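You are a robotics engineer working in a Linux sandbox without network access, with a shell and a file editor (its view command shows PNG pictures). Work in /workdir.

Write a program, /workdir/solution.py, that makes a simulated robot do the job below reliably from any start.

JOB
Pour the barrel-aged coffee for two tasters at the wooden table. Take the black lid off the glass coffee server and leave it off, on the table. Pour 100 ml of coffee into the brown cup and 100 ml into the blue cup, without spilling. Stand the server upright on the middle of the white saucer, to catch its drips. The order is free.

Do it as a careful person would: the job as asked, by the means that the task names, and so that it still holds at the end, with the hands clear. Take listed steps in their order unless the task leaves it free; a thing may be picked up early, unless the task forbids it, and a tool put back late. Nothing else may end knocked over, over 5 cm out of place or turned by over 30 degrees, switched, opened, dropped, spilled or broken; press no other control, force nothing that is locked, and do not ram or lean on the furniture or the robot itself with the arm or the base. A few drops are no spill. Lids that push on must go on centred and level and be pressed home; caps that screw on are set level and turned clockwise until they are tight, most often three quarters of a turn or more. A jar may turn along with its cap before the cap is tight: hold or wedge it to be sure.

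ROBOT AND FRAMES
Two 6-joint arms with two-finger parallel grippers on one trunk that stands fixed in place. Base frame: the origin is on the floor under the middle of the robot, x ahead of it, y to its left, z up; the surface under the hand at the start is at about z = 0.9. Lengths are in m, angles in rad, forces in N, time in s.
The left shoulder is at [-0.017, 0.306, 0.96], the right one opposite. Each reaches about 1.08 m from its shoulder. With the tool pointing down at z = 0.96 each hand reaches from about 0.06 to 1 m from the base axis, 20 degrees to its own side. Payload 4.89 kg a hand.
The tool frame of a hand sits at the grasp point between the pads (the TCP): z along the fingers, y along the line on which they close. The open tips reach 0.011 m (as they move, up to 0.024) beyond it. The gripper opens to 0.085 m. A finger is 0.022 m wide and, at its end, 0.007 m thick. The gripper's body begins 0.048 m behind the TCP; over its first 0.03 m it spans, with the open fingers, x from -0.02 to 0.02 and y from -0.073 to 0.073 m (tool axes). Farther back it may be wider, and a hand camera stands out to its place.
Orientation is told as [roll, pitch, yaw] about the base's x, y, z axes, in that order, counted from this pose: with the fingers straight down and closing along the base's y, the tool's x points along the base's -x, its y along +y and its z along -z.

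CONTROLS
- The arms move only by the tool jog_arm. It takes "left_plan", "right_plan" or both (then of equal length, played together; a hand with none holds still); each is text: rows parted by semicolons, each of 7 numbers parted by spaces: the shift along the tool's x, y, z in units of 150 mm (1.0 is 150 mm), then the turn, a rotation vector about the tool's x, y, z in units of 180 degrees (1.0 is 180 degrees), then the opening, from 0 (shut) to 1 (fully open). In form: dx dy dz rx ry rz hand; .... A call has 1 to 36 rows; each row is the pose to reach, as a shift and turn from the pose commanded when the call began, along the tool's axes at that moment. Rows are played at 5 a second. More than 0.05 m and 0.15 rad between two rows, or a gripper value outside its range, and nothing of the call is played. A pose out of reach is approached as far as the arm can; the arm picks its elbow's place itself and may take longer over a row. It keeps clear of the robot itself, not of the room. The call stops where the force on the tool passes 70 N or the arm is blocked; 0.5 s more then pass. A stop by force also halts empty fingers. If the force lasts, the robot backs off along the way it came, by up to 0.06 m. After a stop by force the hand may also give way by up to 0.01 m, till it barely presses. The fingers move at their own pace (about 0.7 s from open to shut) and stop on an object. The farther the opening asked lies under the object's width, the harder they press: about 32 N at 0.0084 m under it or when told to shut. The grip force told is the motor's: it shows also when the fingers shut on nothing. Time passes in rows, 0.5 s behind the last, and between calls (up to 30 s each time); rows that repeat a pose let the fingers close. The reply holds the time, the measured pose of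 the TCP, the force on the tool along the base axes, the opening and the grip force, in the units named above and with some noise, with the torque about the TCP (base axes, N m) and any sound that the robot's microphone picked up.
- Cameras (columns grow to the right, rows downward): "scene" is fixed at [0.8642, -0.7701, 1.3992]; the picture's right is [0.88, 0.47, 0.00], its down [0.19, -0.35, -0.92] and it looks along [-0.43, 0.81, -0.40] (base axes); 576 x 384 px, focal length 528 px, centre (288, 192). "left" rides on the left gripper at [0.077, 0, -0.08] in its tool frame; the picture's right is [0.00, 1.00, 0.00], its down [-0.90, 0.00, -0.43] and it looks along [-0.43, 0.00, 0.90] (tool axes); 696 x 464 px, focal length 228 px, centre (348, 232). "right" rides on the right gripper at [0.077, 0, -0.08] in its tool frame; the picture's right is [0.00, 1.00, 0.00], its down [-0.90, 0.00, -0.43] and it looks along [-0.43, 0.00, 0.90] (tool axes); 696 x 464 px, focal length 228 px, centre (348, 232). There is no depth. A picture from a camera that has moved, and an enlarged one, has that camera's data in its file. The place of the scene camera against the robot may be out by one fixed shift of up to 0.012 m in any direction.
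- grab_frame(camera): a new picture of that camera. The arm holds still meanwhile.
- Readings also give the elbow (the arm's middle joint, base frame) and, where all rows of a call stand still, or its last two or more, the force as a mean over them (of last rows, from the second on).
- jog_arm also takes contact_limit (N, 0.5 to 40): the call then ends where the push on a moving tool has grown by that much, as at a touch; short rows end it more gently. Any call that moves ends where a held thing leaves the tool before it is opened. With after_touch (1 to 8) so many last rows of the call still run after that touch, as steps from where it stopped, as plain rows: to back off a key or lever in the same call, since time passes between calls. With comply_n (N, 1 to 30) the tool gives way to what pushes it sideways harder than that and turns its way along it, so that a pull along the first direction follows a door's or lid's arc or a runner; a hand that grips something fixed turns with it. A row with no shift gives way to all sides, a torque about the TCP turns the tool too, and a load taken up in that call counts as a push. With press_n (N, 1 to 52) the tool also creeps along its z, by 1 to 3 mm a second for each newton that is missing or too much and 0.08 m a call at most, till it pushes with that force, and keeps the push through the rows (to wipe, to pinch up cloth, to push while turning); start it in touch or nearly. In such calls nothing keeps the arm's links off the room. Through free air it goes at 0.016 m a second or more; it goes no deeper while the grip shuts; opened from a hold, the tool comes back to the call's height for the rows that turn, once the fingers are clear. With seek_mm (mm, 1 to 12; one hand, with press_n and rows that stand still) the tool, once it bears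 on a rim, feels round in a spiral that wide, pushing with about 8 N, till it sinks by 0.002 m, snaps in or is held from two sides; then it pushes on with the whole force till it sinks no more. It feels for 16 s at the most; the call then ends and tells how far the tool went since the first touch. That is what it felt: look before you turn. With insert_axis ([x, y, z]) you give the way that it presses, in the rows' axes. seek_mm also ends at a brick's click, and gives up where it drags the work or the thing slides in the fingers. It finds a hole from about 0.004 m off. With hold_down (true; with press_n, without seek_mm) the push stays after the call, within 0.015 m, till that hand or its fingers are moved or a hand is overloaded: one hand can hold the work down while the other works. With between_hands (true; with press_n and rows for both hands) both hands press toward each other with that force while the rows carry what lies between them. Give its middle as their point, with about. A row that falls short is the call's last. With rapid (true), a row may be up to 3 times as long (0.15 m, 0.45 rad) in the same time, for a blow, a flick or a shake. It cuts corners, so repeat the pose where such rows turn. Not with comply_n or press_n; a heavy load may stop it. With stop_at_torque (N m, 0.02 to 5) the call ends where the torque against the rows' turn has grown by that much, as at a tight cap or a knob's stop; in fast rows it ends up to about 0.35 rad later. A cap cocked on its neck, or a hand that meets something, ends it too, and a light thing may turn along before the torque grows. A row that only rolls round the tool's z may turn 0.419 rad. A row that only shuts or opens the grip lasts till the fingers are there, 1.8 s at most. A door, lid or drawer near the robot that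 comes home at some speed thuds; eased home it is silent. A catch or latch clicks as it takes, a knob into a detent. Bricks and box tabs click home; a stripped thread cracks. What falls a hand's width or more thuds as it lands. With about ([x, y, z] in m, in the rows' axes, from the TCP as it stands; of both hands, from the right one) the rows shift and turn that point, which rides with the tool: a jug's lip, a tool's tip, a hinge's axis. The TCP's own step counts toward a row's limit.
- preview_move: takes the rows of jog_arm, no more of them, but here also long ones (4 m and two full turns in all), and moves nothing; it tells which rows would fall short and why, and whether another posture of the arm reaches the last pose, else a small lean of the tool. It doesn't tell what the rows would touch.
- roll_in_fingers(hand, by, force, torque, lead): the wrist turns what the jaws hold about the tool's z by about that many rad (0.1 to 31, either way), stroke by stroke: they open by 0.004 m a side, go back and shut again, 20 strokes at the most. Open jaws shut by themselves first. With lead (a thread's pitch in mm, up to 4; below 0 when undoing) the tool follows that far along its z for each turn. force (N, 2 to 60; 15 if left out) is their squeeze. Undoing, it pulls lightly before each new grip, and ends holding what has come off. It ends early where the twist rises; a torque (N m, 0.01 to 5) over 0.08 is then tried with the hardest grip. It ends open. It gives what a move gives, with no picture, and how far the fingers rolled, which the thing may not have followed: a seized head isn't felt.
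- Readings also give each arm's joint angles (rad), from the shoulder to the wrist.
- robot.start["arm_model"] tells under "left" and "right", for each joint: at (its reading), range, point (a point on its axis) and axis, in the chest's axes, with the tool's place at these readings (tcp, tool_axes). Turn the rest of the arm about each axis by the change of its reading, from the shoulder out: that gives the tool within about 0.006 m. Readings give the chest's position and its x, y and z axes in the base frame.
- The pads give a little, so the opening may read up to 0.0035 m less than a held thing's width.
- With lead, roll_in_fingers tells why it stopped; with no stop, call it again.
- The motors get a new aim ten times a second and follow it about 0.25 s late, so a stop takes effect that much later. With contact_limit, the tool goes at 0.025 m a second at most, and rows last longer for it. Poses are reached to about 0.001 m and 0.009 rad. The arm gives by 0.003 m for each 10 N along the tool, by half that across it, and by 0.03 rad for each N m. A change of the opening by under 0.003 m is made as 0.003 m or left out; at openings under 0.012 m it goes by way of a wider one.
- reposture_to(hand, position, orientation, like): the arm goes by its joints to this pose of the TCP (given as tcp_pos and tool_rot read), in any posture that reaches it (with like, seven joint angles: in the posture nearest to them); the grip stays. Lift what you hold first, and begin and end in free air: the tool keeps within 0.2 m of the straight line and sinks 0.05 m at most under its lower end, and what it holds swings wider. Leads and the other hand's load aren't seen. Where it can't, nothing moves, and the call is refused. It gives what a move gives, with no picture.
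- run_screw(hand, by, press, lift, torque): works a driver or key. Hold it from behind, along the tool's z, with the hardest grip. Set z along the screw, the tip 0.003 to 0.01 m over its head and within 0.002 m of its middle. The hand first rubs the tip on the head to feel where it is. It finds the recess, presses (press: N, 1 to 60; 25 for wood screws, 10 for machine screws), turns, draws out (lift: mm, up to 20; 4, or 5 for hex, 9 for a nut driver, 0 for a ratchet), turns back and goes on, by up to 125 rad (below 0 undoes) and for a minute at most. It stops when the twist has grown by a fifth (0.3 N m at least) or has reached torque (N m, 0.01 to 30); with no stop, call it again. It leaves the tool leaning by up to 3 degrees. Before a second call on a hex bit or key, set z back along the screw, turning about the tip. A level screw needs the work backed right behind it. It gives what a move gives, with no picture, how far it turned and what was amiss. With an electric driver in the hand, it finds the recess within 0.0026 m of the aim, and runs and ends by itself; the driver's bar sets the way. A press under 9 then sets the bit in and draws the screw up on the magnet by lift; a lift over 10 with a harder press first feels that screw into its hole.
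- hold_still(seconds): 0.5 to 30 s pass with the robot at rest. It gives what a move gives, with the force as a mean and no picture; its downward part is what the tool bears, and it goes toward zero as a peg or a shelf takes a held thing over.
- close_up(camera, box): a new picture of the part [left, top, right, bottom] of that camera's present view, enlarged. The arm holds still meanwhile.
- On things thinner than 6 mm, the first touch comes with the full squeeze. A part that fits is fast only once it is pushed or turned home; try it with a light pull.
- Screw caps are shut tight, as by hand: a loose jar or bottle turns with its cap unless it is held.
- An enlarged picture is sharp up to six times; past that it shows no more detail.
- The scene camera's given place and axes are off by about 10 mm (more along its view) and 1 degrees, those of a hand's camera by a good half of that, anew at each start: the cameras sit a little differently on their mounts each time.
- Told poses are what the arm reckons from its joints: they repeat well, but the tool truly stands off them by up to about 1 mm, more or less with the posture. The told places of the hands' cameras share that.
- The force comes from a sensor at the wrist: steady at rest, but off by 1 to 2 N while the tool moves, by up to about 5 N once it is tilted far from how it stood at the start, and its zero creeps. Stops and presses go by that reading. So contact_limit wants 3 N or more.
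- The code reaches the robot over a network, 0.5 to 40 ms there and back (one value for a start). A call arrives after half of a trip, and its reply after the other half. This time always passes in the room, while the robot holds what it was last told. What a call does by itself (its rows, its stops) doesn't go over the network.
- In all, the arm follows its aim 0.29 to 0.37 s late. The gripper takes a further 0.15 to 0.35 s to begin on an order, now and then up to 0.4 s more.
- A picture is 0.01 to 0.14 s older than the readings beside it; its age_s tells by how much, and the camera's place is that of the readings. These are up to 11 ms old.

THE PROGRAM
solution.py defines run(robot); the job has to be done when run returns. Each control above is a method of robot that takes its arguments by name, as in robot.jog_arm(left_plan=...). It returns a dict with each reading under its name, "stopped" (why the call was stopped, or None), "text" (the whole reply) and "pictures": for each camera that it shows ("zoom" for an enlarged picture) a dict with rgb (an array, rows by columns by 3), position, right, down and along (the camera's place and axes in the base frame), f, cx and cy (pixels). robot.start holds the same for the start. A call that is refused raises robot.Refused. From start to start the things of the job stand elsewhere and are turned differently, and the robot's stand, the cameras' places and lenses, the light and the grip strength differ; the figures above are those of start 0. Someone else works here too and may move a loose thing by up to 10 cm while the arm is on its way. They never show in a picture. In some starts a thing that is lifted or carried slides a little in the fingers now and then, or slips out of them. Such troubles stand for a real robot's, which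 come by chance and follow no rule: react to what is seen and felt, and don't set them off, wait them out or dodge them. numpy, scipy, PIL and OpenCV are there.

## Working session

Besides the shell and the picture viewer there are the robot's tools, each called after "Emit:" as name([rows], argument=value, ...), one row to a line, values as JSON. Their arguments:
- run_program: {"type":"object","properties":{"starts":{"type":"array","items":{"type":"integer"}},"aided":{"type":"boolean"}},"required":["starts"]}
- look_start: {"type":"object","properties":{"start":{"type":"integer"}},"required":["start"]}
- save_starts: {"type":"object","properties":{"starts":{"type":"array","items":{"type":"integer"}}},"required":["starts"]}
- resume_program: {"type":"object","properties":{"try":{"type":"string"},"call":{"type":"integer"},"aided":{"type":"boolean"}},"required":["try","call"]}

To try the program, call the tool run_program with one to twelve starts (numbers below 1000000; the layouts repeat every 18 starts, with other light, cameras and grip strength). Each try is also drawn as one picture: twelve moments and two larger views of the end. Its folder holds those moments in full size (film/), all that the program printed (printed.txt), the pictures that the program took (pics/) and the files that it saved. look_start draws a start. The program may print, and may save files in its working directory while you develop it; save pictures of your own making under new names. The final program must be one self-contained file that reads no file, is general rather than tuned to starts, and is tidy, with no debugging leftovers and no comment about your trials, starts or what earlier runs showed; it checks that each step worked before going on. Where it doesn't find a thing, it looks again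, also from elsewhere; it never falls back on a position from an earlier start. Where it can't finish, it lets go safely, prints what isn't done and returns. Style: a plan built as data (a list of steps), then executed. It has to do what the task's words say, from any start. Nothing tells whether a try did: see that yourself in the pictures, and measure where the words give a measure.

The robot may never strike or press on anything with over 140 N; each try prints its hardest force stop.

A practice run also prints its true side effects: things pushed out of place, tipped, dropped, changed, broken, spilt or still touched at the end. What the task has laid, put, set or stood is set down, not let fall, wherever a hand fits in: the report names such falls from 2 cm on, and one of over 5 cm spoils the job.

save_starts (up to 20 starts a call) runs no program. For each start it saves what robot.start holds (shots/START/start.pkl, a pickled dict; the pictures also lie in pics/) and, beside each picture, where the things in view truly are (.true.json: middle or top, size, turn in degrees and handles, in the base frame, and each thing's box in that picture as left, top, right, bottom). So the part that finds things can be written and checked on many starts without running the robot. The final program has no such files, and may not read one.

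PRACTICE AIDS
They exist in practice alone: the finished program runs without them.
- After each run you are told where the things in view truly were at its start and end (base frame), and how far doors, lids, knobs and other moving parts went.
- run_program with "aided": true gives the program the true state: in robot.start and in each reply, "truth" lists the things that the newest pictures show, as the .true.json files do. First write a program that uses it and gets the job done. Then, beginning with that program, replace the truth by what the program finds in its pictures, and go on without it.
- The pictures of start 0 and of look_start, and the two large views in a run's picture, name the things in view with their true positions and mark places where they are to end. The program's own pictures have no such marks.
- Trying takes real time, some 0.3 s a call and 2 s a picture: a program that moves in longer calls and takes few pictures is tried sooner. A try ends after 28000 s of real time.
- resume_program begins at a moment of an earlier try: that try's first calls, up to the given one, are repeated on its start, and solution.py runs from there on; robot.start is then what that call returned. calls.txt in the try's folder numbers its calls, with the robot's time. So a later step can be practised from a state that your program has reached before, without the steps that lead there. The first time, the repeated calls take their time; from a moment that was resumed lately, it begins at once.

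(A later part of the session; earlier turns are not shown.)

```bash
cd /workdir && cat src/f_job.py src/g_plan.py
```

```text
# ---------------------------------------------------------------- the work

PORTION = 100  # ml
FLOW = rad([50, 68, 80, 90]), [17, 13.5, 11, 7.5]  # at these tilts, the most ml that a degree gives
ON_SAUCER, CENTRED = TABLE_Z + 0.009, 0.009
KNOB_OPENING = 0.064
LOOSE = rad(13)  # a swing of the server in the fingers that calls for a new grip
LID_SEAT, LID_PLATE = 0.106, 0.012  # how high the lid sits on the server, and its plate over its foot
# Poses of the right hand from which the table is looked over: x, y, z, yaw and lean in degrees.
SURVEY = [(0.45, -0.2, 1.33, 0, 0), (0.62, -0.28, 1.26, 90, 0), (0.7, -0.1, 1.25, 160, 0),
          (0.76, -0.12, 1.27, 0, 12), (0.62, 0.02, 1.25, -90, 0)]


def apart(a, b):
    return norm(a[..., :2, 3] - b[..., :2, 3])


def some(items, count):
    return np.random.default_rng(0).permutation(items)[:count]


class Scene:
    """What is known of the table, and the moves that keep clear of it."""

    def __init__(self, robot):
        self.body = Body(robot)
        self.cups = []
        self.server = self.saucer = self.lid = self.bag = self.bare = None
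        self.hold, self.lid_taken = None, False
        self.surveys = 0
        self.poor_eyes = []  # places from which a camera did not get what it was after

    def server_posts(self):
        handle = apply(self.server, HANDLE[[1, 4]])[:, :2]
        return [(*self.server[:2, 3], 0.063, TABLE_Z + 0.055), (*self.server[:2, 3], 0.05, TABLE_Z + 0.128),
                (*handle[0], 0.012, TABLE_Z + 0.117), (*handle[1], 0.006, TABLE_Z + 0.09)]

    def posts(self, without=()):
        """Upright cylinders (x, y, radius, top) round the things; without may name the server and cups."""
        posts = [TABLE_POST, POLE_POST]
        if self.bag is not None:
            posts.append((*self.bag, 0.068, TABLE_Z + 0.188))
        for index, cup in enumerate(self.cups):
            if index not in without:
                posts += [(*cup[:2, 3], 0.05, TABLE_Z + 0.06), (*cup[:2, 3], 0.074, TABLE_Z + 0.05)]
        for frame, radius in ((self.saucer, SAUCER_RADIUS), (self.lid, 0.04)):
            if frame is not None:
                posts.append((*frame[:2, 3], radius, TABLE_Z + 0.021))
        if self.server is not None and self.hold is None and "server" not in without:
            posts += self.server_posts()
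        return np.array(posts)

    def space(self, hand):
        """The room for one arm, with the other where it is."""
        holds = self.hold is not None and self.hold.hand != hand
        balls = covering(other(hand), self.body.joints(other(hand)), self.body.width(other(hand)),
                         self.hold.grip if holds else None)
        return Space(hand, self.posts(), *balls, self.body.opening[hand])

    def work_space(self, hand, *without):
        """The room for a hand at the server, with the other arm at rest."""
        rest = arm_balls(other(hand), REST[self.body.wrist(other(hand))], FULL_OPENING)
        return Space(hand, self.posts(("server", *without)), rest, ARM_RADII)

    def watch_space(self, hold, frames):
        """The room for the free hand while a hold takes the server through frames."""
        q = hold.joints(frames)
        centres, radii = covering(hold.hand, q[np.isfinite(q[:, 0])], 0.03, hold.grip)
        return Space(other(hold.hand), self.posts(("server",)), centres.reshape(-1, 3),
                     np.tile(radii, len(centres)), FULL_OPENING)

    def stands(self, least_room):
        """Frames for the server on bare spots of the table."""
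        spots = GRID[::10, ::10][self.room()[::10, ::10] > least_room]
        return standing(spots[:, :1], spots[:, 1:], AZIMUTHS[::2]).reshape(-1, 4, 4)

    def room(self, without=("server",)):
        """For each cell, how far the bare table reaches round it."""
        bare = self.bare.copy()
        for x, y, radius, _ in self.posts(without)[1:]:
            bare &= norm(GRID - (x, y)) > radius
        return ndimage.distance_transform_edt(bare) * CELL

    def travel(self, hand, goal):
        """Take an empty hand to a set of joints."""
        wrist = 1 if goal[4] > 0 else -1
        if wrist != self.body.wrist(hand):
            self.travel(hand, CROSSING[-wrist])
            self.body.reposture(hand, CROSSING[wrist])
        start = np.clip(self.body.joints(hand), JOINT_LOW + 0.01, JOINT_HIGH - 0.01)
        if np.abs(start - goal).max() > 0.02:
            lowest = min(*forward(hand, np.array([start, goal]))[:, 2, 3], TABLE_Z + 0.25) - 0.02

            def joints(q):
                return within_range(np.where(forward(hand, q)[..., 2, 3:] > lowest, q, np.nan), wrist)

            way = self.space(hand).route(start, goal, joints, JOINT_SPREAD)
            self.body.follow(hand, forward(hand, way), BRISK)

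    def rise(self, hand, most, pace=CALM):
        """Go straight up, as far as the way is clear."""
        tools = up(np.linspace(0, most, 11)[:, None]) @ self.body.tool(hand)
        ease = self.space(hand).ease(inverse(hand, self.body.wrist(hand), tools))
        clear = np.cumprod(ease[1:] > np.clip(ease[0] - 0.003, -0.1, ENOUGH)).sum()
        if clear:
            self.body.line(hand, tools[clear], pace)

    def park(self, hand):
        """Take an empty hand up and out of the way."""
        height = self.body.tool(hand)[2, 3]
        if height < TABLE_Z + 0.2:
            self.rise(hand, TABLE_Z + 0.25 - height, BRISK)
        self.travel(hand, REST[self.body.wrist(hand)])

    def survey(self):
        """Look over the table with both hands, set their cameras right and find the things."""
        body, views = self.body, []
        shift = 0.04 * heading(2.1 * self.surveys) * (self.surveys > 0)
        self.surveys += 1
        for hand in sorted(HANDS, key=lambda h: -body.tool(h)[2, 3]):
            self.park(hand)
        for hand in HANDS:
            body.opening[hand] = FULL_OPENING
            for x, y, z, yaw, lean in SURVEY:
                tool = (pose((vec(x, y, z) + shift) * MIRROR[hand]) @ turn(Y, -rad(lean))
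                        @ turn(Z, rad(yaw) * MIRROR[hand][1]) @ FINGERS_DOWN)
                q = inverse(hand, 1, tool)
                if np.isfinite(q).all():
                    self.travel(hand, q)
                    views.append(body.look(hand))
            body.wood_colour[hand] = np.median([v.wood_colour for v in views if v.camera == hand], 0)
            self.park(hand)
        self.identify(views)

    def identify(self, views):
        if self.server is None:
            calibrate(views, [(kind, standing(*xy)) for kind, count in (("cup", 2), ("saucer", 1))
                              for xy, score in search(views, kind, count, 0.008) if score > 0.4], self.body.mounts)
        saucer = spot(views, "saucer")
        if saucer is None:
            raise Trouble("the saucer is not to be seen")
        server = spot(views, "server", guesses=[] if self.server is None else [self.server, upright(saucer, ON_SAUCER)])
        if server is None:
            raise Trouble("the server is not to be seen")
        cups = []
        for _ in range(2):
            cups.append(spot(views, "cup", ~np.any([cells_near(f, 0.08) for f in [server, *cups]], 0)))
            if cups[-1] is None:
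                raise Trouble("a cup is not to be seen")
        if self.cups and apart(np.array(cups), np.array(self.cups)).sum() \
                > apart(np.array(cups[::-1]), np.array(self.cups)).sum():
            cups.reverse()
        server = fit_standing(views, upright(server, ON_SAUCER if apart(server, saucer) < 0.05 else TABLE_Z))[0]
        self.server, self.cups, self.saucer = server, cups, saucer
        self.lid = spot(views, "lid", ~np.any([cells_near(f, 0.07) for f in [server, *cups]], 0)) \
            if self.lid_taken else None
        self.bag, self.bare = find_bag(views), bare_table(views)
        for x, y, radius, _ in self.server_posts():
            self.bare |= norm(GRID - (x, y)) < radius + 0.014

    def lookouts(self, space, kind, frame, count=None):
        """Joints from which a hand's camera sees a cup or the saucer, the best first, and how much each sees."""
        radius, height = RIMS[kind]
        q, eyes, cost = (a[:count] for a in viewpoints(space.hand, *(frame[:3, 3] + height * Z)))
        gap = space.gap(q)
        q, eyes, cost, gap = (a[gap > 0.025] for a in (q, eyes, cost, gap))
        rim = frame[:3, 3] + height * Z + (radius - 0.005) * heading(AZIMUTHS[::3])
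        sight = in_sight(eyes, rim, *space.balls()).mean(-1)
        if kind == "cup":
            wall = far_wall(frame, eyes, 6, np.array([0.028, 0.053]))
            sight = np.minimum(sight + 0.25, in_sight(eyes[:, None], wall, *space.balls()).all(-1).mean(-1))
        for eye in self.poor_eyes:
            sight[norm(eyes - eye) < 0.13] *= 0.6
        merit = np.minimum(gap, 0.05) + 0.1 * sight - cost - 0.002 * norm(q - self.body.joints(space.hand))
        return q[np.argsort(-merit)], sight[np.argsort(-merit)]

    def watch(self, space, kind, frame):
        """Take an empty hand to where its camera sees a thing, and look."""
        self.body.opening[space.hand] = FULL_OPENING
        for q in self.lookouts(space, kind, frame)[0][:40:8]:
            try:
                self.travel(space.hand, q)
            except NoWay:
                continue
            return self.body.look(space.hand)
        raise Trouble(f"the {space.hand} hand finds no place to look from")

    def find_again(self, space, kind, frame, allowed=True):
        """Look at a thing, if need be from several sides. Gives its frame and the last view."""
        views = []
        for _ in range(3):
            views.append(self.watch(space, kind, frame))
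            found, share = fit_outline(views[-1:], kind, frame)
            if share < 0.45:
                found = spot(views, kind, cells_near(frame, 0.16) & allowed)
            if found is not None:
                return found, views[-1]
            self.poor_eyes.append(views[-1].eye)
        raise Trouble(f"the {kind} is not to be seen")

    def check_server(self, hand):
        """Measure the standing server from where the hand is."""
        frame, share = fit_standing([self.body.look(hand)], self.server)
        if share < 0.25 or apart(frame, self.server) > 0.015 or abs(offset(frame, self.server)[5]) > 0.25:
            raise Trouble("the server is not where it was")
        self.server = frame


class Chart:
    """The stops to which the upright server may be taken, and how risky each is with each hook."""

    def __init__(self, scene, goals):
        self.scene, self.goals = scene, goals
        azimuths, self.lifts = combos(AZIMUTHS, [0, 0.025, 0.045, 0.07])
        groups = [beside_cup(cup, azimuths, self.lifts) for cup in scene.cups]
        groups += [standing(*scene.saucer[:2, 3], AZIMUTHS, ON_SAUCER), some(scene.stands(0.08), 1500)]
        if apart(scene.server, scene.saucer) > 0.1:
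            groups[TABLE] = np.concatenate([groups[TABLE], scene.server[None]])
        self.frames, self.stops = np.concatenate(groups), np.repeat(np.arange(4), [len(g) for g in groups])
        self.risks = np.array([self.risks_with(hold) for hold in HOOKS])

    def risks_with(self, hold):
        """A hold's risks, for each branch of its wrist and each stop."""
        risks, stands = np.full(len(self.frames), np.inf), self.stops >= SAUCER
        risks[stands] = tightness(hold.ease_standing(self.scene.work_space(hold.hand), self.frames[stands]))
        for cup in set(self.goals) - {SAUCER}:
            risks[self.stops == cup] = self.pouring_risks(hold, cup)
        return np.where(hold.branch(hold.joints(self.frames)) == np.arange(3)[:, None], hold.risk + risks, np.inf)

    def pouring_risks(self, hold, cup):
        """The risks of the best few frames beside a cup: of little room, a high lip and a poor view into the cup."""
        scene, frames = self.scene, self.frames[self.stops == cup]
        q = hold.joints(tilted(frames, POUR_TILTS))
        bare = tightness(scene.work_space(hold.hand, cup).chain_ease(q, hold.grip)) + 6 * self.lifts
        risks, order = np.full(len(frames), np.inf), np.argsort(bare)[:np.isfinite(bare).sum()]
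        for branch in range(3):
            for i in order[hold.branch(q[order, 0]) == branch][:4]:
                space = scene.watch_space(hold, tilted(frames[i], POUR_TILTS[::2]))
                sight = scene.lookouts(space, "cup", scene.cups[cup], 100)[1].max(initial=0)
                risks[i] = bare[i] + 3 * max(0.9 - sight, 0) + 20 * max(0.4 - sight, 0)
        return risks

    def outlook(self, goals, tried, *held):
        """The totals of outlook: three rows for each hook, which weighs more if tried in vain, then those of held."""
        return outlook(np.vstack([*(self.risks + REGRIP * tried[:, None, None]), *held]), self.stops, goals)


class Job(Scene):
    """The steps of the job."""

    def __init__(self, robot):
        super().__init__(robot)
        self.goals, self.chart, self.tried_hooks = [0, 1, SAUCER], None, np.zeros(len(HOOKS))
        self.hook = self.lean = None  # the hold as it was planned; how the server leans out of the measured one
        self.dry_tilt, self.bumps = rad(42), 0

    # ------------------------------------------------------------ the lid

    def lid_ways(self, hand, server):
        """Tool poses that take the lid by its knob, and their risks, for the server at each frame."""
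        lean, azimuth, roll = combos(rad([0, 8, 16]), AZIMUTHS[::2], (0, np.pi))
        tips = pose(server[..., None, :3, 3] + (LID_SEAT + LID_PLATE + 0.011 * np.sin(lean))[:, None] * Z)
        tools = tips @ turn(Z, azimuth) @ turn(Y, lean) @ FINGERS_DOWN @ turn(Z, roll) @ back(0.0175)
        ease = self.work_space(hand).chain_ease(inverse(hand, 1, np.stack([tools, up(0.05) @ tools], -3)))
        return tools, tightness(ease) + 0.5 * lean

    def lid_risk(self, frames):
        return np.min([self.lid_ways(hand, frames)[1].min(-1) for hand in HANDS], 0)

    def lid_spots(self, hand, tool):
        """Shifts that take the lid from the server to bare spots, the best first."""
        room = self.room(without=())[::3, ::3]
        shifts = vec(*np.moveaxis(GRID[::3, ::3] - self.server[:2, 3], -1, 0), 0)
        near = (room > 0.055) & (norm(shifts) > 0.125) & (norm(shifts) < 0.35)
        shifts, room = shifts[near], room[near]
        tools = pose(shifts[:, None] * np.linspace(0, 1, 6)[:, None] + 0.03 * Z) @ tool
        ease = np.minimum(self.work_space(hand).chain_ease(inverse(hand, 1, tools)),
                          self.space(hand).ease(inverse(hand, 1, pose(shifts + (0.03 - LID_SEAT) * Z) @ tool)) + 0.015)
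        merit = np.minimum(ease, 0.03) + 0.4 * np.minimum(room, 0.1) - 0.1 * norm(shifts)
        return shifts[[i for i in np.argsort(-merit) if ease[i] > ENOUGH]]

    def take_lid_off(self):
        body = self.body
        if self.lid is not None:
            return
        if self.lid_risk(self.server) > 1:
            self.slide_server(self.lid_risk)
< truncated lines 288-335 >
...(self.space(hand).ease(above).clip(max=0.02))])
        self.check_server(hand)
        body.line(hand, self.server @ entry @ back(STAND_OFF))
        self.check_server(hand)
        tool = self.server @ entry
        body.settle(hand, tool @ back(STAND_OFF))
        try:
            for opening, distance in hold.stages:
                body.grip(hand, opening)
                aim = tool @ back(distance)
                if body.line(hand, aim, SLOW, touch=6) and norm(offset(body.tool(hand), aim)[:3]) > 0.005:
                    raise Trouble("a finger met the handle")
                if not 0.007 < body.grip(hand, 0) < 0.0145:
                    raise Trouble("the handle is not between the fingers")
            body.line(hand, body.tool(hand) @ np.linalg.inv(hold.untwist), SLOW / 2)
        except Trouble:
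            self.let_go(replace(hold, untwist=np.eye(4)))
            raise

    def let_go(self, hold):
        body, tool = self.body, self.body.tool(hold.hand) @ hold.untwist
        self.hold = None
        for (opening, _), (_, distance) in reversed(list(zip(hold.stages, ((0, STAND_OFF), *hold.stages)))):
            body.grip(hold.hand, opening)
            body.line(hold.hand, tool @ back(distance), SLOW * 2)
        body.grip(hold.hand, FULL_OPENING)

    def held_server(self):
        return self.body.tool(self.hold.hand) @ np.linalg.inv(self.hold.grip)

    def swing(self, *views):
        """Measure how the server sits in the hand, by its own camera or in further views.

        Gives the angle by which it has swung out of the hook's pose; infinity if it is not seen."""
        expected = self.held_server()
        for view in (self.body.look(self.hold.hand), *views):
            frame, share = fit_held(view, expected)
            moved = np.linalg.inv(expected) @ frame
            angle = norm(offset(self.hook.grip, np.linalg.inv(moved) @ self.hold.grip)[3:])
            if share > (0.17 if view.camera == self.hold.hand else 0.3) + 0.6 * angle:
                righted = upright(moved @ HOOKED, (moved @ HOOKED)[2, 3]) @ np.linalg.inv(HOOKED)
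                self.hold = replace(self.hold, grip=np.linalg.inv(righted) @ self.hold.grip)
                self.lean = np.linalg.inv(righted) @ moved
                return angle
        return np.inf

    def check_swing(self, *views):
        if self.swing(*views) > LOOSE:
            raise Trouble("the server does not sit well in the hand")

    def pick_up_server(self):
        """Hook the handle in the way that makes the rest of the job safest."""
        ahead = self.chart.outlook(self.goals, self.tried_hooks).min(1).reshape(-1, 3)
        if ahead.min() >= HOPELESS:
            raise Trouble("no hand reaches to where the server has to go")

        def risks_at(frames):
            return np.array([tightness(hold.ease_standing(self.work_space(hold.hand), frames)) + hold.risk
                             + risks[hold.branch(hold.joints(frames))] for hold, risks in zip(HOOKS, ahead)])

        if risks_at(self.server[None]).min() > ahead.min() + 1.5:
            self.slide_server(lambda frames: risks_at(frames).min(0))
        risks = risks_at(self.server[None])[:, 0]
        if risks.min() >= HOPELESS:
            raise Trouble("no hand gets at the handle")
        self.tried_hooks[np.argmin(risks)] += 1
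        self.hook, self.lean = HOOKS[np.argmin(risks)], np.eye(4)
        self.reach_handle(self.hook)
        self.hold = self.hook
        self.body.shift(self.hook.hand, 0.025 * Z, SLOW / 2)
        self.body.wait(1.5)
        if self.swing() > rad(9):
            self.tried_hooks[np.argmin(risks)] += 3
            self.hold, self.lean = self.hook, np.eye(4)
            self.lower(self.server)
            raise Trouble("the server swings in the fingers")
        self.rise(self.hook.hand, 0.07)

    def slide_server(self, risk_at):
        """Slide and turn the standing server by its handle to where risk_at is least, if that is worth it."""
        start = np.array([*self.server[:2, 3], azimuth_of(self.server)])
        ends = self.stands(0.075)
        ends = ends[apart(ends, self.server) < 0.25]
        moves = np.column_stack([ends[:, :2, 3] - start[:2], wrap(np.arctan2(ends[:, 1, 0], ends[:, 0, 0]) - start[2])])
        paths = start + moves[:, None] * np.linspace(0, 1, 12)[:, None]
        room = ndimage.map_coordinates(self.room(), np.moveaxis((paths[..., :2] - GRID[0, 0]) / CELL, -1, 0), order=1)
        paths = standing(*np.moveaxis(paths[room.min(1) > np.minimum(room[:, 0] - 0.002, 0.07)], -1, 0))
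        risks = []
        for hold in PINCHES:
            coming, going = (hold.entering(paths[:, [end]]) for end in (0, -1))
            chains = np.concatenate([coming, hold.joints(paths), going], 1)
            risks.append(hold.risk + tightness(self.work_space(hold.hand).chain_ease(chains)))
        usable = some(np.flatnonzero(np.isfinite(risks).any(0)), 400)
        if not len(usable):
            return
        effort = row_count(offset(self.server, paths[usable, -1]), np.array([0.1, 1.0]))
        totals = risk_at(paths[usable, -1]).clip(max=HOPELESS) + np.min(risks, 0)[usable] + 0.06 * effort
        if totals.min() + REGRIP > risk_at(self.server[None]):
            return
        best = usable[np.argmin(totals)]
        hold = PINCHES[np.argmin(risks, 0)[best]]
        self.reach_handle(hold)
        try:
            self.body.follow(hold.hand, up(0.001) @ paths[best, 1:] @ hold.grip, SLOW * 2)
        finally:
            self.server = upright(self.body.tool(hold.hand) @ np.linalg.inv(hold.grip), TABLE_Z)
            self.let_go(hold)
        self.check_server(hold.hand)
        self.park(hold.hand)

    def carry(self, frame):
        """Carry the server, upright, to a frame."""
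        hold, now = self.hold, self.held_server()
        self.park(other(hold.hand))
        space, shifts = self.space(hold.hand), vec(*combos(*[(-0.015, 0, 0.015)] * 3))
        ease = space.ease(hold.joints(pose(shifts) @ upright(now, now[2, 3])), hold.grip)
        start = np.array([*now[:3, 3] + shifts[np.argmax(ease.clip(max=ENOUGH) - 0.2 * norm(shifts))], azimuth_of(now)])
        nearest = wrap(azimuth_of(frame) - start[3])
        lowest = min(start[2], frame[2, 3]) - 0.001

        def joints(p):
            x, y, z, azimuth = np.moveaxis(p, -1, 0)
            return np.where(p[..., 2:3] > lowest, hold.joints(standing(x, y, azimuth, z)), np.nan)

        for angle in (nearest, nearest - 2 * np.pi * np.sign(nearest)):
            try:
                way = space.route(start, np.array([*frame[:3, 3], start[3] + angle]), joints,
                                  np.array([0.1, 0.1, 0.08, 0.4]), hold.grip)
            except NoWay:
                continue
            self.body.follow(hold.hand, forward(hold.hand, way), CALM)
            return
        raise NoWay("no clear way for the server")

    def hovering(self, frame):
        """The frame raised as far as the hold reaches with ease."""
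        frames = up(np.array([[0.09], [0.065], [0.04]])) @ frame
        ease = self.work_space(self.hold.hand).ease(self.hold.joints(frames))
        return frames[np.argmax(np.minimum(ease, 0.02))]

    def lower(self, frame):
        """Lower the server till it stands at frame, and take the hand away. Where there is room, it is set level."""
        body, hand, grip = self.body, self.hold.hand, self.hold.grip
        tools = between(frame @ np.linalg.inv(self.lean) @ grip, frame @ grip, 4)
        ease = self.work_space(hand).ease(inverse(hand, self.hold.wrist, tools))
        tool = tools[np.argmax(ease.clip(max=ENOUGH))]
        body.line(hand, up(0.018) @ tool)
        body.settle(hand, up(0.018) @ tool)
        for force in (5, 10):
            touched = body.line(hand, up(-0.012) @ tool, SLOW / 2, touch=force)
            if touched and body.tool(hand)[2, 3] < tool[2, 3] + 0.006:
                self.server = frame
                self.let_go(self.hold)
                return
        self.rise(hand, 0.06)
        raise Trouble("the server did not come to stand where it should")

    def set_down(self, frame, *views):
        self.swing(*views)
        self.lower(frame)
        self.check_server(self.hook.hand)

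    def carry_on(self, goals):
        """Carry the server to the best next stop on the way to goals. Gives the stop and its frame."""
        hold, chart, q = self.hold, self.chart, self.body.joints(self.hold.hand)
        totals = chart.outlook(goals, self.tried_hooks, chart.risks_with(hold)[hold.branch(q)])[-1]
        totals += 0.03 * np.nan_to_num(norm(hold.joints(chart.frames) - q))
        order = np.argsort(totals)[:np.isfinite(totals).sum()]
        options = [i for stop in range(4) for i in order[chart.stops[order] == stop][:6]]
        for i in sorted(options, key=totals.item):
            try:
                self.carry(self.hovering(chart.frames[i]) if chart.stops[i] >= SAUCER else chart.frames[i])
            except NoWay:
                continue
            return chart.stops[i], chart.frames[i]
        raise Trouble("there is no clear way for the server")

    def stand_aside(self):
        self.chart = self.chart or Chart(self, self.goals)
        self.set_down(self.carry_on([])[1])

    def bring_server(self):
        """Take the server over a next goal, standing it aside for new grips if need be. Gives goal and frame."""
        self.chart = self.chart or Chart(self, self.goals)
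        for _ in range(4):
            if self.hold is None:
                self.pick_up_server()
            else:
                self.check_swing()
            hand = self.hold.hand
            stop, frame = self.carry_on(self.goals)
            if stop != TABLE:
                self.tried_hooks[:] = 0
                return stop, frame
            self.set_down(frame)
            self.park(hand)
        raise Trouble("no grip brings the server to where it has to go")

    # ------------------------------------------------------------ pouring and the saucer

    def pour(self):
        """Pour a portion into one of the cups that wait, while the other hand watches the level."""
        index, frame = self.bring_server()
        body, hand, planned = self.body, self.hold.hand, self.cups[index]
        space = self.watch_space(self.hold, tilted(frame, POUR_TILTS[::2]))
        cup, view = self.find_again(space, "cup", planned, ~cells_near(self.cups[1 - index], 0.06))
        self.cups[index] = cup
        if apart(cup, planned) > 0.012:
            raise Trouble("the cup has been moved")
        frame = pose(cup[:3, 3] - planned[:3, 3]) @ frame
        self.poor_eyes.append(view.eye)
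        self.check_swing(view)
        if self.work_space(hand, index).chain_ease(self.hold.joints(tilted(frame, POUR_TILTS)), self.hold.grip) < 0:
            raise Trouble("there is no room to pour")

        def tools(start, end, count=20):
            return tilted(frame, np.linspace(start, end, count)) @ self.hold.grip

        def measure():
            return coffee_in(body.zoom(view, cup[:3, 3] + 0.05 * Z, 0.06), cup, self.space(other(hand)).balls())

        volume, tilt = measure(), self.dry_tilt
        try:
            body.follow(hand, tools(0, tilt), CALM * 0.7)
            volume = measure()
            while volume < PORTION - 2.5:
                if tilt > rad(108):
                    raise Trouble("the server gives no more")
                step = rad(np.clip(0.85 * (PORTION - volume) / np.interp(tilt, *FLOW), 0.3, 3.5))
                path = tools(tilt, tilt + step, 2 + int(step / 0.015))
                tilt += step
                body.jog(hand, offset(path[0], path[1:]), rest=8)
                before, volume = volume, measure()
                if volume > before + 1.5:
                    body.wait(4.5)  # coffee that still moves stands higher on the wall
                    volume = measure()
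                    self.dry_tilt = tilt - rad(3)
        finally:
            body.follow(hand, tools(tilt, 0), CALM)
        self.goals.remove(index)
        self.poor_eyes = []
        print(f"A cup holds {volume:.0f} ml.")

    def stand_on_saucer(self):
        if self.hold is None and apart(self.server, self.saucer) < CENTRED:
            return
        _, frame = self.bring_server()
        hand, planned = self.hold.hand, self.saucer
        drawn_back = frame @ self.hold.grip @ back(STAND_OFF) @ np.linalg.inv(self.hold.grip)
        space = self.watch_space(self.hold, np.array([self.hovering(frame), frame, drawn_back]))
        self.saucer, view = self.find_again(space, "saucer", planned)
        if apart(self.saucer, planned) > 0.012:
            raise Trouble("the saucer has been moved")
        self.set_down(standing(*self.saucer[:2, 3], azimuth_of(frame), ON_SAUCER), view)
        saucer, share = fit_outline([self.body.look(other(hand))], "saucer", self.saucer)
        if share < 0.25 or apart(self.server, saucer) > CENTRED:
            raise Trouble("the server is not seen on the saucer's middle")

    def clear_hands(self):
        if self.hold is not None:
            self.stand_aside()
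        for hand in sorted(HANDS, key=lambda h: -self.body.tool(h)[2, 3]):
            self.park(hand)

    def regroup(self):
        """After trouble: unless the server is safely in a hand, look at everything anew."""
        self.chart = None
        if self.hold is not None and self.body.width(self.hold.hand) < 0.005:
            self.let_go(self.hold)
        if self.hold is not None and self.swing() > LOOSE:
            self.stand_aside()
        if self.hold is None:
            self.survey()
            self.chart = None


# ---------------------------------------------------------------- the plan

PLAN = [
    ("find the server, the cups and the saucer", Job.regroup),
    ("take the lid off and lay it on the table", Job.take_lid_off),
    ("pour 100 ml into one cup", Job.pour),
    ("pour 100 ml into the other cup", Job.pour),
    ("stand the server on the middle of the saucer", Job.stand_on_saucer),
    ("take the hands clear", Job.clear_hands),
]
TRIES, BUMPS = 5, 2


def attempt(job, name, step):
    """Do a step, after trouble again from a fresh look. Tells whether it has worked."""
    for count in range(TRIES):
        try:
            if count and step is not Job.regroup:
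                job.regroup()
            step(job)
            return True
        except Trouble as trouble:
            print(f"Could not {name}: {trouble}.")
            job.bumps += isinstance(trouble, Bump)
            if job.bumps >= BUMPS:
                break
    return False


def run(robot):
    job = Job(robot)
    for number, (name, step) in enumerate(PLAN):
        if not attempt(job, name, step):
            if step is not Job.clear_hands:
                attempt(job, "let go safely", Job.clear_hands)
            print("Not done: " + "; ".join(name for name, _ in PLAN[number:]) + ".")
            return
    print("Done.")
```

```bash
cd /workdir && sed -n 280,340p src/f_job.py; cat dev/debug.py; cat dev/S.sh dev/L.sh build.sh dev/ed.py
```

```text
        return shifts[[i for i in np.argsort(-merit) if ease[i] > ENOUGH]]

    def take_lid_off(self):
        body = self.body
        if self.lid is not None:
            return
        if self.lid_risk(self.server) > 1:
            self.slide_server(self.lid_risk)
        options = [(risk + 0.025 * norm(inverse(hand, 1, tool) - REST[1]), hand, tool) for hand in HANDS
                   for tool, risk in zip(*self.lid_ways(hand, self.server)) if np.isfinite(risk)]
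        for _, hand, tool in sorted(options, key=lambda option: option[0])[:12]:
            for shift in self.lid_spots(hand, tool)[:1]:
                self.grasp_lid(hand, tool)
                self.lay_lid_down(hand, shift)
                return
        raise Trouble("there is no way to take the lid off")

    def grasp_lid(self, hand, tool):
        body, seat = self.body, up(LID_SEAT) @ self.server
        body.opening[hand] = KNOB_OPENING
        self.travel(hand, inverse(hand, 1, up(0.05) @ tool))
        lid, share = fit_outline([body.look(hand)], "lid", seat)
        if share < 0.35 or apart(lid, seat) > 0.015:
            raise Trouble("the lid is not where it was")
        tool = pose(lid[:3, 3] - seat[:3, 3]) @ tool
        body.line(hand, up(0.012) @ tool)
        body.settle(hand, up(0.012) @ tool)
        touched = body.line(hand, up(-0.008) @ tool, SLOW, touch=4)
        if not touched or abs(body.tool(hand)[2, 3] - tool[2, 3]) > 0.008:
            raise Trouble("the lid was not felt on the server")
        body.shift(hand, 0.004 * Z)
        if not 0.04 < body.grip(hand, 0) < 0.05:
            body.grip(hand, KNOB_OPENING)
            raise Trouble("the knob is not between the fingers")
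        self.lid_taken = True

    def lay_lid_down(self, hand, shift):
        body, taken = self.body, self.body.tool(hand)
        laid = pose(shift - LID_SEAT * Z) @ taken
        body.follow(hand, np.array([up(0.03) @ taken, up(0.03) @ pose(shift) @ taken, up(0.02) @ laid]), CALM)
        body.line(hand, up(-0.02) @ laid, SLOW, touch=4)
        body.grip(hand, KNOB_OPENING)
        self.rise(hand, 0.12)
        self.lid = spot([body.look(hand)], "lid", cells_near(pose(shift) @ self.server, 0.03))
        if self.lid is None:
            raise Trouble("the lid is not seen on the table")

    # ------------------------------------------------------------ holding the server

    def reach_handle(self, hold):
        """Bring the fingers round the handle and shut them."""
        body, hand, entry = self.body, hold.hand, hold.grip @ hold.untwist
        self.park(other(hand))
        body.opening[hand] = FULL_OPENING
        above = hold.entering(up(np.array([[0.1], [0.06], [0.03], [0.0]])) @ self.server)
        self.travel(hand, above[np.argmax(self.space(hand).ease(above).clip(max=0.02))])
        self.check_server(hand)
        body.line(hand, self.server @ entry @ back(STAND_OFF))
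        self.check_server(hand)
        tool = self.server @ entry
        body.settle(hand, tool @ back(STAND_OFF))


# ================= DEBUG (dev only) =================
import pickle as _pk, time as _tm
from PIL import Image as _Im
np.set_printoptions(precision=3, suppress=True, linewidth=200)
_LOG = open('log.txt', 'w'); _S = {'n': 0, 'calls': 0, 'truth': None}
def _log(*a): print('[%d %.0fs]' % (_S['calls'], _S.get('t', 0)), *a, file=_LOG, flush=True)
_call = Body.call
def _call2(self, control, **k):
    _S['calls'] += 1
    if control == 'preview_move':
        r = _call(self, control, **k)
        if 'short' in r['text']: _log('PREVIEW', r['text'][:200], [(h, self.joints(h)) for h in HANDS if h + '_plan' in k])
        return r
    r = _call(self, control, **k); _S['t'] = r.get('time', _S.get('t', 0))
    if r.get('truth') is not None and control in ('grab_frame', 'close_up'): _S['truth'] = r['truth']
    if r.get('stopped'): _log('STOP', r['stopped'][:100], {h: (r.get(h + '_tcp_pos'), r.get(h + '_contact_force'), r.get(h + '_gripper_width')) for h in HANDS if h + '_plan' in k})
    if control == 'jog_arm' and ('short' in r['text'] or 'reach' in r['text']) and not r.get('stopped'): _log('TEXT', r['text'][:330].replace('\n', ' | '), [(h, self.joints(h)) for h in HANDS if h + '_plan' in k])
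    if r.get('heard'): _log('HEARD', r['heard'])
    if control in ('grab_frame', 'close_up'):
        _S['pic'] = r['pictures']['zoom' if control == 'close_up' else k['camera']]
    return r
Body.call = _call2
_vi = View.__init__
def _vi2(self, *a, **k): _vi(self, *a, **k); self.no = _S['calls']; self.pic = a[1]; self.truth = _S['truth']
View.__init__ = _vi2
def _dump(tag, view, **k):
    _pk.dump(dict(camera=view.camera, pic=view.pic, mounts=dict(view.mounts), opening=view.opening, wood=view.wood_colour, truth=view.truth, **k), open('v%03d_%s.pkl' % (view.no, tag), 'wb'))
def _desc(f): return '%.4f %.4f %.4f az %.1f tilt %.1f' % (*f[:3, 3], np.degrees(azimuth_of(f)), np.degrees(np.arccos(min(1, f[2, 2]))))
def _tr(view, kind):
    out = []
    for t in view.truth or []:
        if t['name'].endswith(kind.split()[-1]):
            a = rad(t.get('yaw') or 0); c = np.array(t['centre'][:2]) + {'cup': 0.013, 'saucer': 0, 'lid': 0}.get(kind, 0.0113) * heading(a)[:2]
            out.append('T(%.4f %.4f %.4f az %.0f tilt %s)' % (*c, t.get('foot_top_z', [0])[0], np.degrees(wrap(a + np.pi)), t.get('tilt')))
    return ' '.join(out)
_fo = fit_outline
def fit_outline(views, kind, frame, *a, **k):
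    f, share = _fo(views, kind, frame, *a, **k)
    if not _S.get('quiet') and (len(views) == 1 or kind == 'server' and share > 0.3):
        _log('fit', kind, len(views), _desc(f), 'share %.2f' % share, 'moved', offset(frame, f)[:3] * 1000, np.degrees(offset(frame, f)[3:]).round(1), _tr(views[-1], kind))
        if len(views) == 1: _dump(kind.replace(' ', ''), views[0], kind=kind, before=frame, after=f)
    return f, share
_cal = calibrate
def calibrate(views, things, mounts):
    _S['quiet'] = True; _cal(views, things, mounts); _S['quiet'] = False
    _log('mounts', len(things), {h: m * 1000 for h, m in mounts.items()})
_ci = coffee_in
def coffee_in(view, cup, obs):
    _S['quiet'] = True; _dump('level', view, cup=cup, obs=obs, tilt=_S.get('tilt'))
    try: v = _ci(view, cup, obs)
    finally: _S['quiet'] = False
    j = _S['job']; _log('ml %.1f' % v, 'tilt %.2f' % np.degrees(np.arccos(min(1, j.held_server()[2, 2]))) if j.hold else '', [t.get('tilt') for t in view.truth or [] if t['name'] == 'coffee server'], 'w', j.hold and j.body.width(j.hold.hand), 'off', [((np.array(t['centre']) - apply(j.held_server(), np.array([[0.0113, 0, 0.06]]))[0]) * 1000).round() for t in view.truth or [] if t['name'] == 'coffee server' and j.hold])
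    return v
def _wrap(cls, name):
    f = getattr(cls, name)
    def g(self, *a, **k):
        _S['job'] = self; t = _tm.process_time()
        _log('>', name, *[(x.hand, x.wrist, HOOKS_ID.get(id(x))) if isinstance(x, Hold) else _desc(x) if getattr(x, 'shape', 0) == (4, 4) else x for x in a if not callable(x) and not isinstance(x, (list, View, Space)) and getattr(x, 'shape', (4, 4)) == (4, 4)])
        if name == 'identify':
            _pk.dump([(v.camera, v.pic, v.truth, v.opening) for v in a[0]], open('survey%d.pkl' % self.surveys, 'wb'))
        try: return f(self, *a, **k)
        except Trouble as e: _log('! %s: %s' % (name, e)); raise
    setattr(cls, name, g)
def _hid(h):
    z = (np.linalg.inv(HOOKED @ turn(Y, -rad(10))) @ h.grip)[:3, 2]
    return '%+d/p%.0f/s%.0f' % (np.sign(z[1]), abs(np.degrees(np.arcsin(z[2]))), abs(np.degrees(np.arctan(z[0] / z[1]))))
HOOKS_ID = {id(h): _hid(h) for h in HOOKS}
def _outer(name, tag):
    f = globals()[name]
    def g(views, frame):
        _S['quiet'] = True; r, share = f(views, frame); _S['quiet'] = False
        v = views[-1] if isinstance(views, list) else views; n = len(views) if isinstance(views, list) else 1
        if n == 1 or share > 0.3: _log(tag, v.camera, n, _desc(r), 'share %.2f' % share, 'moved', (offset(frame, r)[:3] * 1000).round(1), np.degrees(offset(frame, r)[3:]).round(1), _tr(v, 'server'))
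        if n == 1: _dump('server', v, kind='server', before=frame, after=r)
        return r, share
    globals()[name] = g
_outer('fit_held', 'held'); _outer('fit_standing', 'stands')
for _n in 'identify watch'.split(): _wrap(Scene, _n)
for _n in 'grasp_lid lay_lid_down reach_handle let_go pick_up_server slide_server carry lower'.split(): _wrap(Job, _n)
_grip = Body.grip
def _grip2(self, hand, opening):
    w = _grip(self, hand, opening); _log('grip', hand, opening, '->', w, self.readings[hand + '_tcp_pos'], self.readings[hand + '_contact_force']); return w
Body.grip = _grip2
_search = search
def search(views, kind, *a, **k):
    r = _search(views, kind, *a, **k); len(views) > 5 or _log('search', kind, [(xy.round(3).tolist(), round(float(s), 2)) for xy, s in r])
    if len(views) == 1: _dump('search' + kind, views[0], kind=kind)
    return r
_sw = Job.swing
def _sw2(self, *v):
    r = _sw(self, *v); _log('swing %.1f' % np.degrees(r), 'lean', np.degrees(offset(np.eye(4), self.lean)[3:5]).round(1), 'total', (offset(HOOKED, np.linalg.inv(self.hook.grip @ np.linalg.inv(self.hold.grip)) @ HOOKED) * ([-1000] * 3 + [-57.3] * 3)).round(1)); return r
Job.swing = _sw2
#!/bin/bash
# S.sh run: per start: holds, swings, troubles
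cd /workdir
for d in runs/$1_start*; do echo "${d##*start}: $(grep -E '\] (swing|> reach_handle|!|held|HEARD)' $d/log.txt | sed -E "s/^\[[0-9]+ [0-9]+s\] //; s/> reach_handle \('(.)[a-z]*', (-?1), '?([^')]*)'?\)/<\1\2 \3>/; s/held (.)[a-z]* 1 .* share ([0-9.]*) .*tilt ([0-9]*)\).*/\1\2 T\3/; s/held (.)[a-z]* 1 .* share ([0-9.]*) .*/\1\2/; s/swing ([0-9.inf]*) .*/s\1;/" | tr '\n' ' ' | cut -c1-${W:-400})"; done
#!/bin/bash
# L.sh run start [regex]: compact log
grep -E "${3:-.}" /workdir/runs/$1_start$2/log.txt | sed -e 's/stopped in row \([0-9]*\) ([a-z]* hand): the force on the tool changed by as much as was asked[^{]*/touch \1 /' -e 's/ 0\.9000//g' -e 's/ tilt 0\.0//' -e 's/  */ /g' | cut -c1-${W:-200}
#!/bin/bash
cd /workdir
if [ "$1" = "d" ]; then cat src/*.py dev/debug.py ${2:+dev/$2} > solution.py; else cat src/*.py > solution.py; fi
python3 -c "import ast;ast.parse(open('solution.py').read())" && wc -l solution.py
def sub(f,*pairs):
    s=open(f).read()
    for a,b in zip(pairs[::2],pairs[1::2]):
        assert a in s,(f,a); s=s.replace(a,b)
    open(f,'w').write(s)
def cut(f,a,b,new):
    s=open(f).read(); i=s.index(a); j=s.index(b,i); open(f,'w').write(s[:i]+new+s[j:])
```

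```bash
cd /workdir && cat dev/h7.py dev/h5.py; dev/S.sh 041
```

```text
exec(open('dev/h1.py').read().split("if __name__=='__main__':\n    D=")[0])
PLAY=np.array([0.004,0.004,0.002,0.1,0.1,0.15]); PIV=pose([0,0,0.125])
def lean(views,f):
    fits=[fit_outline(views,'server',f,r,PLAY,PIV) for r in ((0.01,0.004,0.002),(0.004,0.002))]
    return max(fits,key=lambda x:x[1])
for run in sorted(glob.glob('runs/037_start*')+glob.glob('runs/04*_start*')):
    fs=sorted(glob.glob(run+'/v*_server.pkl')); ss=sorted(glob.glob(run+'/v*_saucer.pkl')); v,d=load(fs[-1]); t=[t for t in d['truth'] if t['name']=='coffee server'][0]
    if d['opening']<0.08: continue
    w,e=load(ss[-1]); sa=e['after']; start=standing(*sa[:2,3],azimuth_of(d['before']),0.909); out=[]
    for V in ([v],[w],[v,w]):
        fr,s=lean(V,start); out.append('%4.1f/%4.1fmm/%.2f'%(np.degrees(np.arccos(min(1,fr[2,2]))),norm(fr[:2,3]-sa[:2,3])*1000,s))
    sv=sorted(glob.glob(run+'/survey*.pkl'))
    if len(sv)>1:
        S=pickle.load(open(sv[-1],'rb')); V=[View(c,p,d['mounts'],op) for c,p,t_,op in S]; fr,s=lean(V,start)
        if s>0.3: out.append('survey %4.1f/%4.1fmm/%.2f'%(np.degrees(np.arccos(min(1,fr[2,2]))),norm(fr[:2,3]-sa[:2,3])*1000,s))
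    print(run[5:],'T',t['tilt'],'%.3f'%t['foot_top_z'][0],*out)
exec(open('dev/h1.py').read().split("if __name__=='__main__':\n    D=")[0])
def stands():
    D=[]
    for run in sorted(glob.glob('runs/037_start*')+glob.glob('runs/04*_start*')):
        for f in sorted(glob.glob(run+'/v*_server.pkl')):
            d=pickle.load(open(f,'rb')); t=[t for t in d['truth'] or [] if t['name']=='coffee server']
            if t and d['opening']>0.08 and t[0]['foot_top_z'][0]<0.902 and t[0]['tilt']==0 and d['before'][2,3]<0.901: D.append((f,t[0]))
    return D
if 'h' in sys.argv[1]: evaluate(fit_held,dataset(),'held',6)
if 's' in sys.argv[1]: evaluate(lambda v,f: fit_standing([v],f),stands(),'stands',4)
101: HEARD pop <l1 None> <r-1 +1/p8/s0> r0.61 T1 s2.2; ! carry: no clear way for the server r0.59 T4 s3.6; <r1 +1/p16/s18> r0.63 T6 s7.9; r0.69 T7 s8.3; r0.67 T8 s8.0; r0.61 T8 s8.0; r0.66 T8 s8.1; r0.55 T12 s15.0; 
71: HEARD pop <r1 +1/p23/s0> r0.60 T6 s6.4; r0.69 T2 s9.1; <l1 -1/p23/s0> l0.55 T1 s1.0; l0.53 T1 s1.6; l0.51 T1 s2.2; l0.54 T2 s4.3; <r-1 -1/p8/s6> r0.56 T1 s0.7; r0.56 T0 s0.8; r0.58 T0 s1.8; r0.50 T6 s8.1; 
72: HEARD pop <l-1 -1/p16/s6> l0.49 T1 s3.1; l0.37 T0 s2.8; l0.38 T0 s3.8; l0.38 T1 s3.6; <r-1 -1/p16/s6> r0.35 T0 s9.6; ! pick_up_server: the server swings in the fingers <r-1 -1/p16/s0> r0.39 T1 s5.8; r0.58 T3 s9.1; r0.56 T2 s9.9; r0.53 T2 s6.2; 
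73: HEARD pop <r-1 +1/p8/s6> r0.61 T1 s2.4; r0.57 T1 s2.4; r0.58 T1 s2.5; r0.60 T1 s2.5; r0.60 T1 s2.7; r0.62 T0 s2.9; 
74: HEARD pop <r-1 +1/p16/s6> r0.58 T0 s6.0; r0.56 T0 s6.6; r0.56 T1 s7.6; r0.44 T0 s2.7; r0.47 T0 s5.5; r0.47 T0 s4.9; <l-1 +1/p8/s6> l0.60 T0 s5.9; l0.58 T0 s7.1; 
75: HEARD pop <r1 +1/p23/s6> r0.58 T0 s4.3; r0.42 T1 s6.0; <l1 +1/p23/s6> l0.35 T1 s2.9; l0.31 T1 s3.7; l0.32 T1 s3.2; l0.36 T1 s3.0; l0.35 T1 s2.2; l0.44 T1 s3.1; 
76: HEARD pop <r-1 +1/p8/s0> r0.48 T1 s0.5; r0.54 T1 s0.7; r0.54 T1 s0.7; r0.56 T1 s4.0; r0.58 T1 s6.0; r0.56 T1 s6.0; 
77: HEARD pop <r1 -1/p23/s6> r0.52 T2 s5.3; r0.50 T1 s5.1; r0.47 T1 s5.3; r0.53 T2 s6.6; r0.56 T3 s9.7; r0.55 T3 s10.8; 
78: HEARD pop <r1 +1/p16/s6> r0.48 T1 s2.0; ! carry: no clear way for the server ! carry: no clear way for the server ! carry: no clear way for the server ! carry: no clear way for the server r0.48 T1 s2.1; <l1 +1/p23/s6> l0.51 T0 s3.2; l0.22 T0 r0.11 T0 sinf; l0.16 T0 sinf; l0.31 T0 s3.1; <l1 +1/p23/s6> l0.41 T0 s3.5; l0.25 T1 r0.19 T1 sinf; l0.24 T1 sinf; l0.33 T0 s7.5; <l1 +1/p23/s6> l0.26 T1 s7.1;
79: HEARD pop <l-1 -1/p16/s6> l0.49 T1 s6.5; l0.49 T1 s3.7; l0.51 T1 s5.1; l0.52 T1 s7.3; <r1 +1/p16/s12> r0.49 T0 s0.5; r0.64 T1 s1.6; r0.65 T1 s1.7; r0.54 T1 s4.9; 
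83: HEARD pop <l1 None> <r-1 +1/p8/s0> r0.63 T0 s2.0; ! carry: no clear way for the server r0.62 T1 s1.8; <r1 +1/p16/s18> r0.67 T0 s1.9; r0.63 T0 s3.1; r0.68 T1 s3.3; r0.65 T1 s3.1; r0.65 T0 s3.1; r0.63 T4 s3.7; 
85: HEARD pop <l1 -1/p23/s12> l0.69 T0 s1.8; l0.62 T0 s3.5; <r-1 +1/p16/s6> r0.46 T1 s5.5; r0.42 T1 s4.0; r0.37 T1 s2.0; r0.50 T1 s2.2; r0.51 T1 s6.5; r0.46 T0 s3.0; <l-1 +1/p0/s18> ! reach_handle: the server is not where it was ! pick_up_server: the server is not where it was <l-1 +1/p0/s18> l0.72 T0 s1.0; l0.58 T1 s0.7; 
```

```bash
cd /workdir && export OMP_NUM_THREADS=1 OPENBLAS_NUM_THREADS=1; cat dev/h1.py; ./build.sh; time python3 dev/h5.py h
```

```text
exec(open('dev/show.py').read().split("if __name__")[0])
import re,os
np.set_printoptions(precision=1)
def dataset():
    D=[]
    for run in sorted(glob.glob('runs/03[67]_start*')+glob.glob('runs/04*_start*')):
        for f in sorted(glob.glob(run+'/v*_server.pkl')):
            d=pickle.load(open(f,'rb')); t=[t for t in d['truth'] or [] if t['name']=='coffee server']
            if t and d['opening'] is not None and d['opening']<0.02: D.append((f,t[0]))
    return D
def err(fr,t):
    c=apply(fr,np.array([[0.0113,0,0.06]]))[0]-t['centre']
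    return norm(c[:2])*1000, np.degrees(wrap(azimuth_of(fr)-rad(t['yaw'])-np.pi)), np.degrees(np.arccos(min(1,fr[2,2])))-t['tilt']
def evaluate(fit,D,name,show=6):
    R=[]
    for f,t in D:
        v,d=load(f); fr,s=fit(v,d['before']); R.append((*err(fr,t),s))
    R=np.array(R); bad=(R[:,0]>5.5)|(abs(R[:,1])>5)|(abs(R[:,2])>4)
    print(name,len(R),'pos med %.1f p95 %.1f max %.1f'%tuple(np.percentile(R[:,0],[50,95,100])),'az rms %.1f tilt rms %.1f'%(np.sqrt((R[:,1]**2).mean()),np.sqrt((R[:,2]**2).mean())),'bad',bad.sum(),'share p2 %.2f med %.2f'%tuple(np.percentile(R[:,3],[2,50])),flush=True)
    for i in np.argsort(-R[:,0])[:show]: print('   ',D[i][0][5:-11],R[i,:3],'%.2f'%R[i,3],'T',D[i][1]['tilt'])
    return R
if __name__=='__main__':
    D=dataset(); evaluate(fit_held,D,'now',14)
1570 solution.py
held 273 pos med 1.9 p95 4.3 max 8.2 az rms 2.9 tilt rms 1.3 bad 23 share p2 0.25 med 0.39
    041_start78/v131 [ 8.2 -4.5  8.4] 0.18 T 0
    041_start78/v132 [6.9 0.5 3.5] 0.20 T 0
    041_start72/v318 [6.3 2.8 2.6] 0.40 T 2
    036_start40/v155 [ 6.  -3.5  3.7] 0.35 T 0
    037_start49/v194 [ 5.6 -0.2  0.1] 0.43 T 4
    041_start72/v091 [5.4 2.4 2.9] 0.25 T 0
real	3m1.510s
user	2m57.334s
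sys	0m3.304s
```

```bash
cd /workdir && export OMP_NUM_THREADS=1 OPENBLAS_NUM_THREADS=1; cat dev/show.py | head -40; ls runs/041_start78/v1[2-9]*; python3 dev/show.py runs/041_start78/v131_server.pkl runs/041_start78/v132_server.pkl runs/041_start78/v130_server.pkl 2>&1 | tail -3
```

```text
import sys,pickle,glob
src=''.join(open(f).read() for f in sorted(glob.glob('src/[abcde]_*.py'))); exec(src)
from PIL import Image, ImageDraw
np.set_printoptions(precision=2,suppress=True,linewidth=200)
def load(f):
    d=pickle.load(open(f,'rb')); v=View(d['camera'],d['pic'],d['mounts'],d['opening'],d['wood']); return v,d
def draw(v,kind,frames,S=2,crop=None):
    im=Image.fromarray((255*(v.rgb/255)**0.75).astype(np.uint8)).resize((696*S,464*S),Image.BICUBIC); D=ImageDraw.Draw(im)
    for fr,col in zip(frames,['cyan','magenta','yellow']):
        own,_=outline(kind,apply(np.linalg.inv(fr),v.eye[None])[0]); U=v.project(apply(fr,own))*S
        for u in U:
            if np.isfinite(u).all(): D.ellipse([u[0]-1,u[1]-1,u[0]+1,u[1]+1],fill=col)
    if crop:
        c=np.nanmedian(U,0); w=max(np.nanpercentile(np.abs(U-c),97)*1.3,100); im=im.crop([c[0]-w*1.2,c[1]-w*0.8,c[0]+w*1.2,c[1]+w*0.8])
    return im
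def sheet(ims,cols=2,w=780):
    h=w*2//3; M=Image.new('RGB',(w*cols,h*((len(ims)+cols-1)//cols)))
    for j,im in enumerate(ims): M.paste(im.resize((w,h),Image.LANCZOS),((j%cols)*w,(j//cols)*h))
    M.save('dev/o.png')
if __name__=='__main__':
    ims=[]
    for f in sys.argv[1:]:
        v,d=load(f); im=draw(v,d['kind'],[d['before'],d['after']],3,True) if 'after' in d else Image.fromarray(v.rgb.astype(np.uint8)); ims.append(im)
    sheet(ims,2 if len(ims)<5 else 3,780 if len(ims)<5 else 560)
runs/041_start78/v123_server.pkl
runs/041_start78/v130_cup.pkl
runs/041_start78/v130_server.pkl
runs/041_start78/v131_server.pkl
runs/041_start78/v132_server.pkl
runs/041_start78/v139_server.pkl
runs/041_start78/v151_server.pkl
runs/041_start78/v192_server.pkl
runs/041_start78/v195_server.pkl
```

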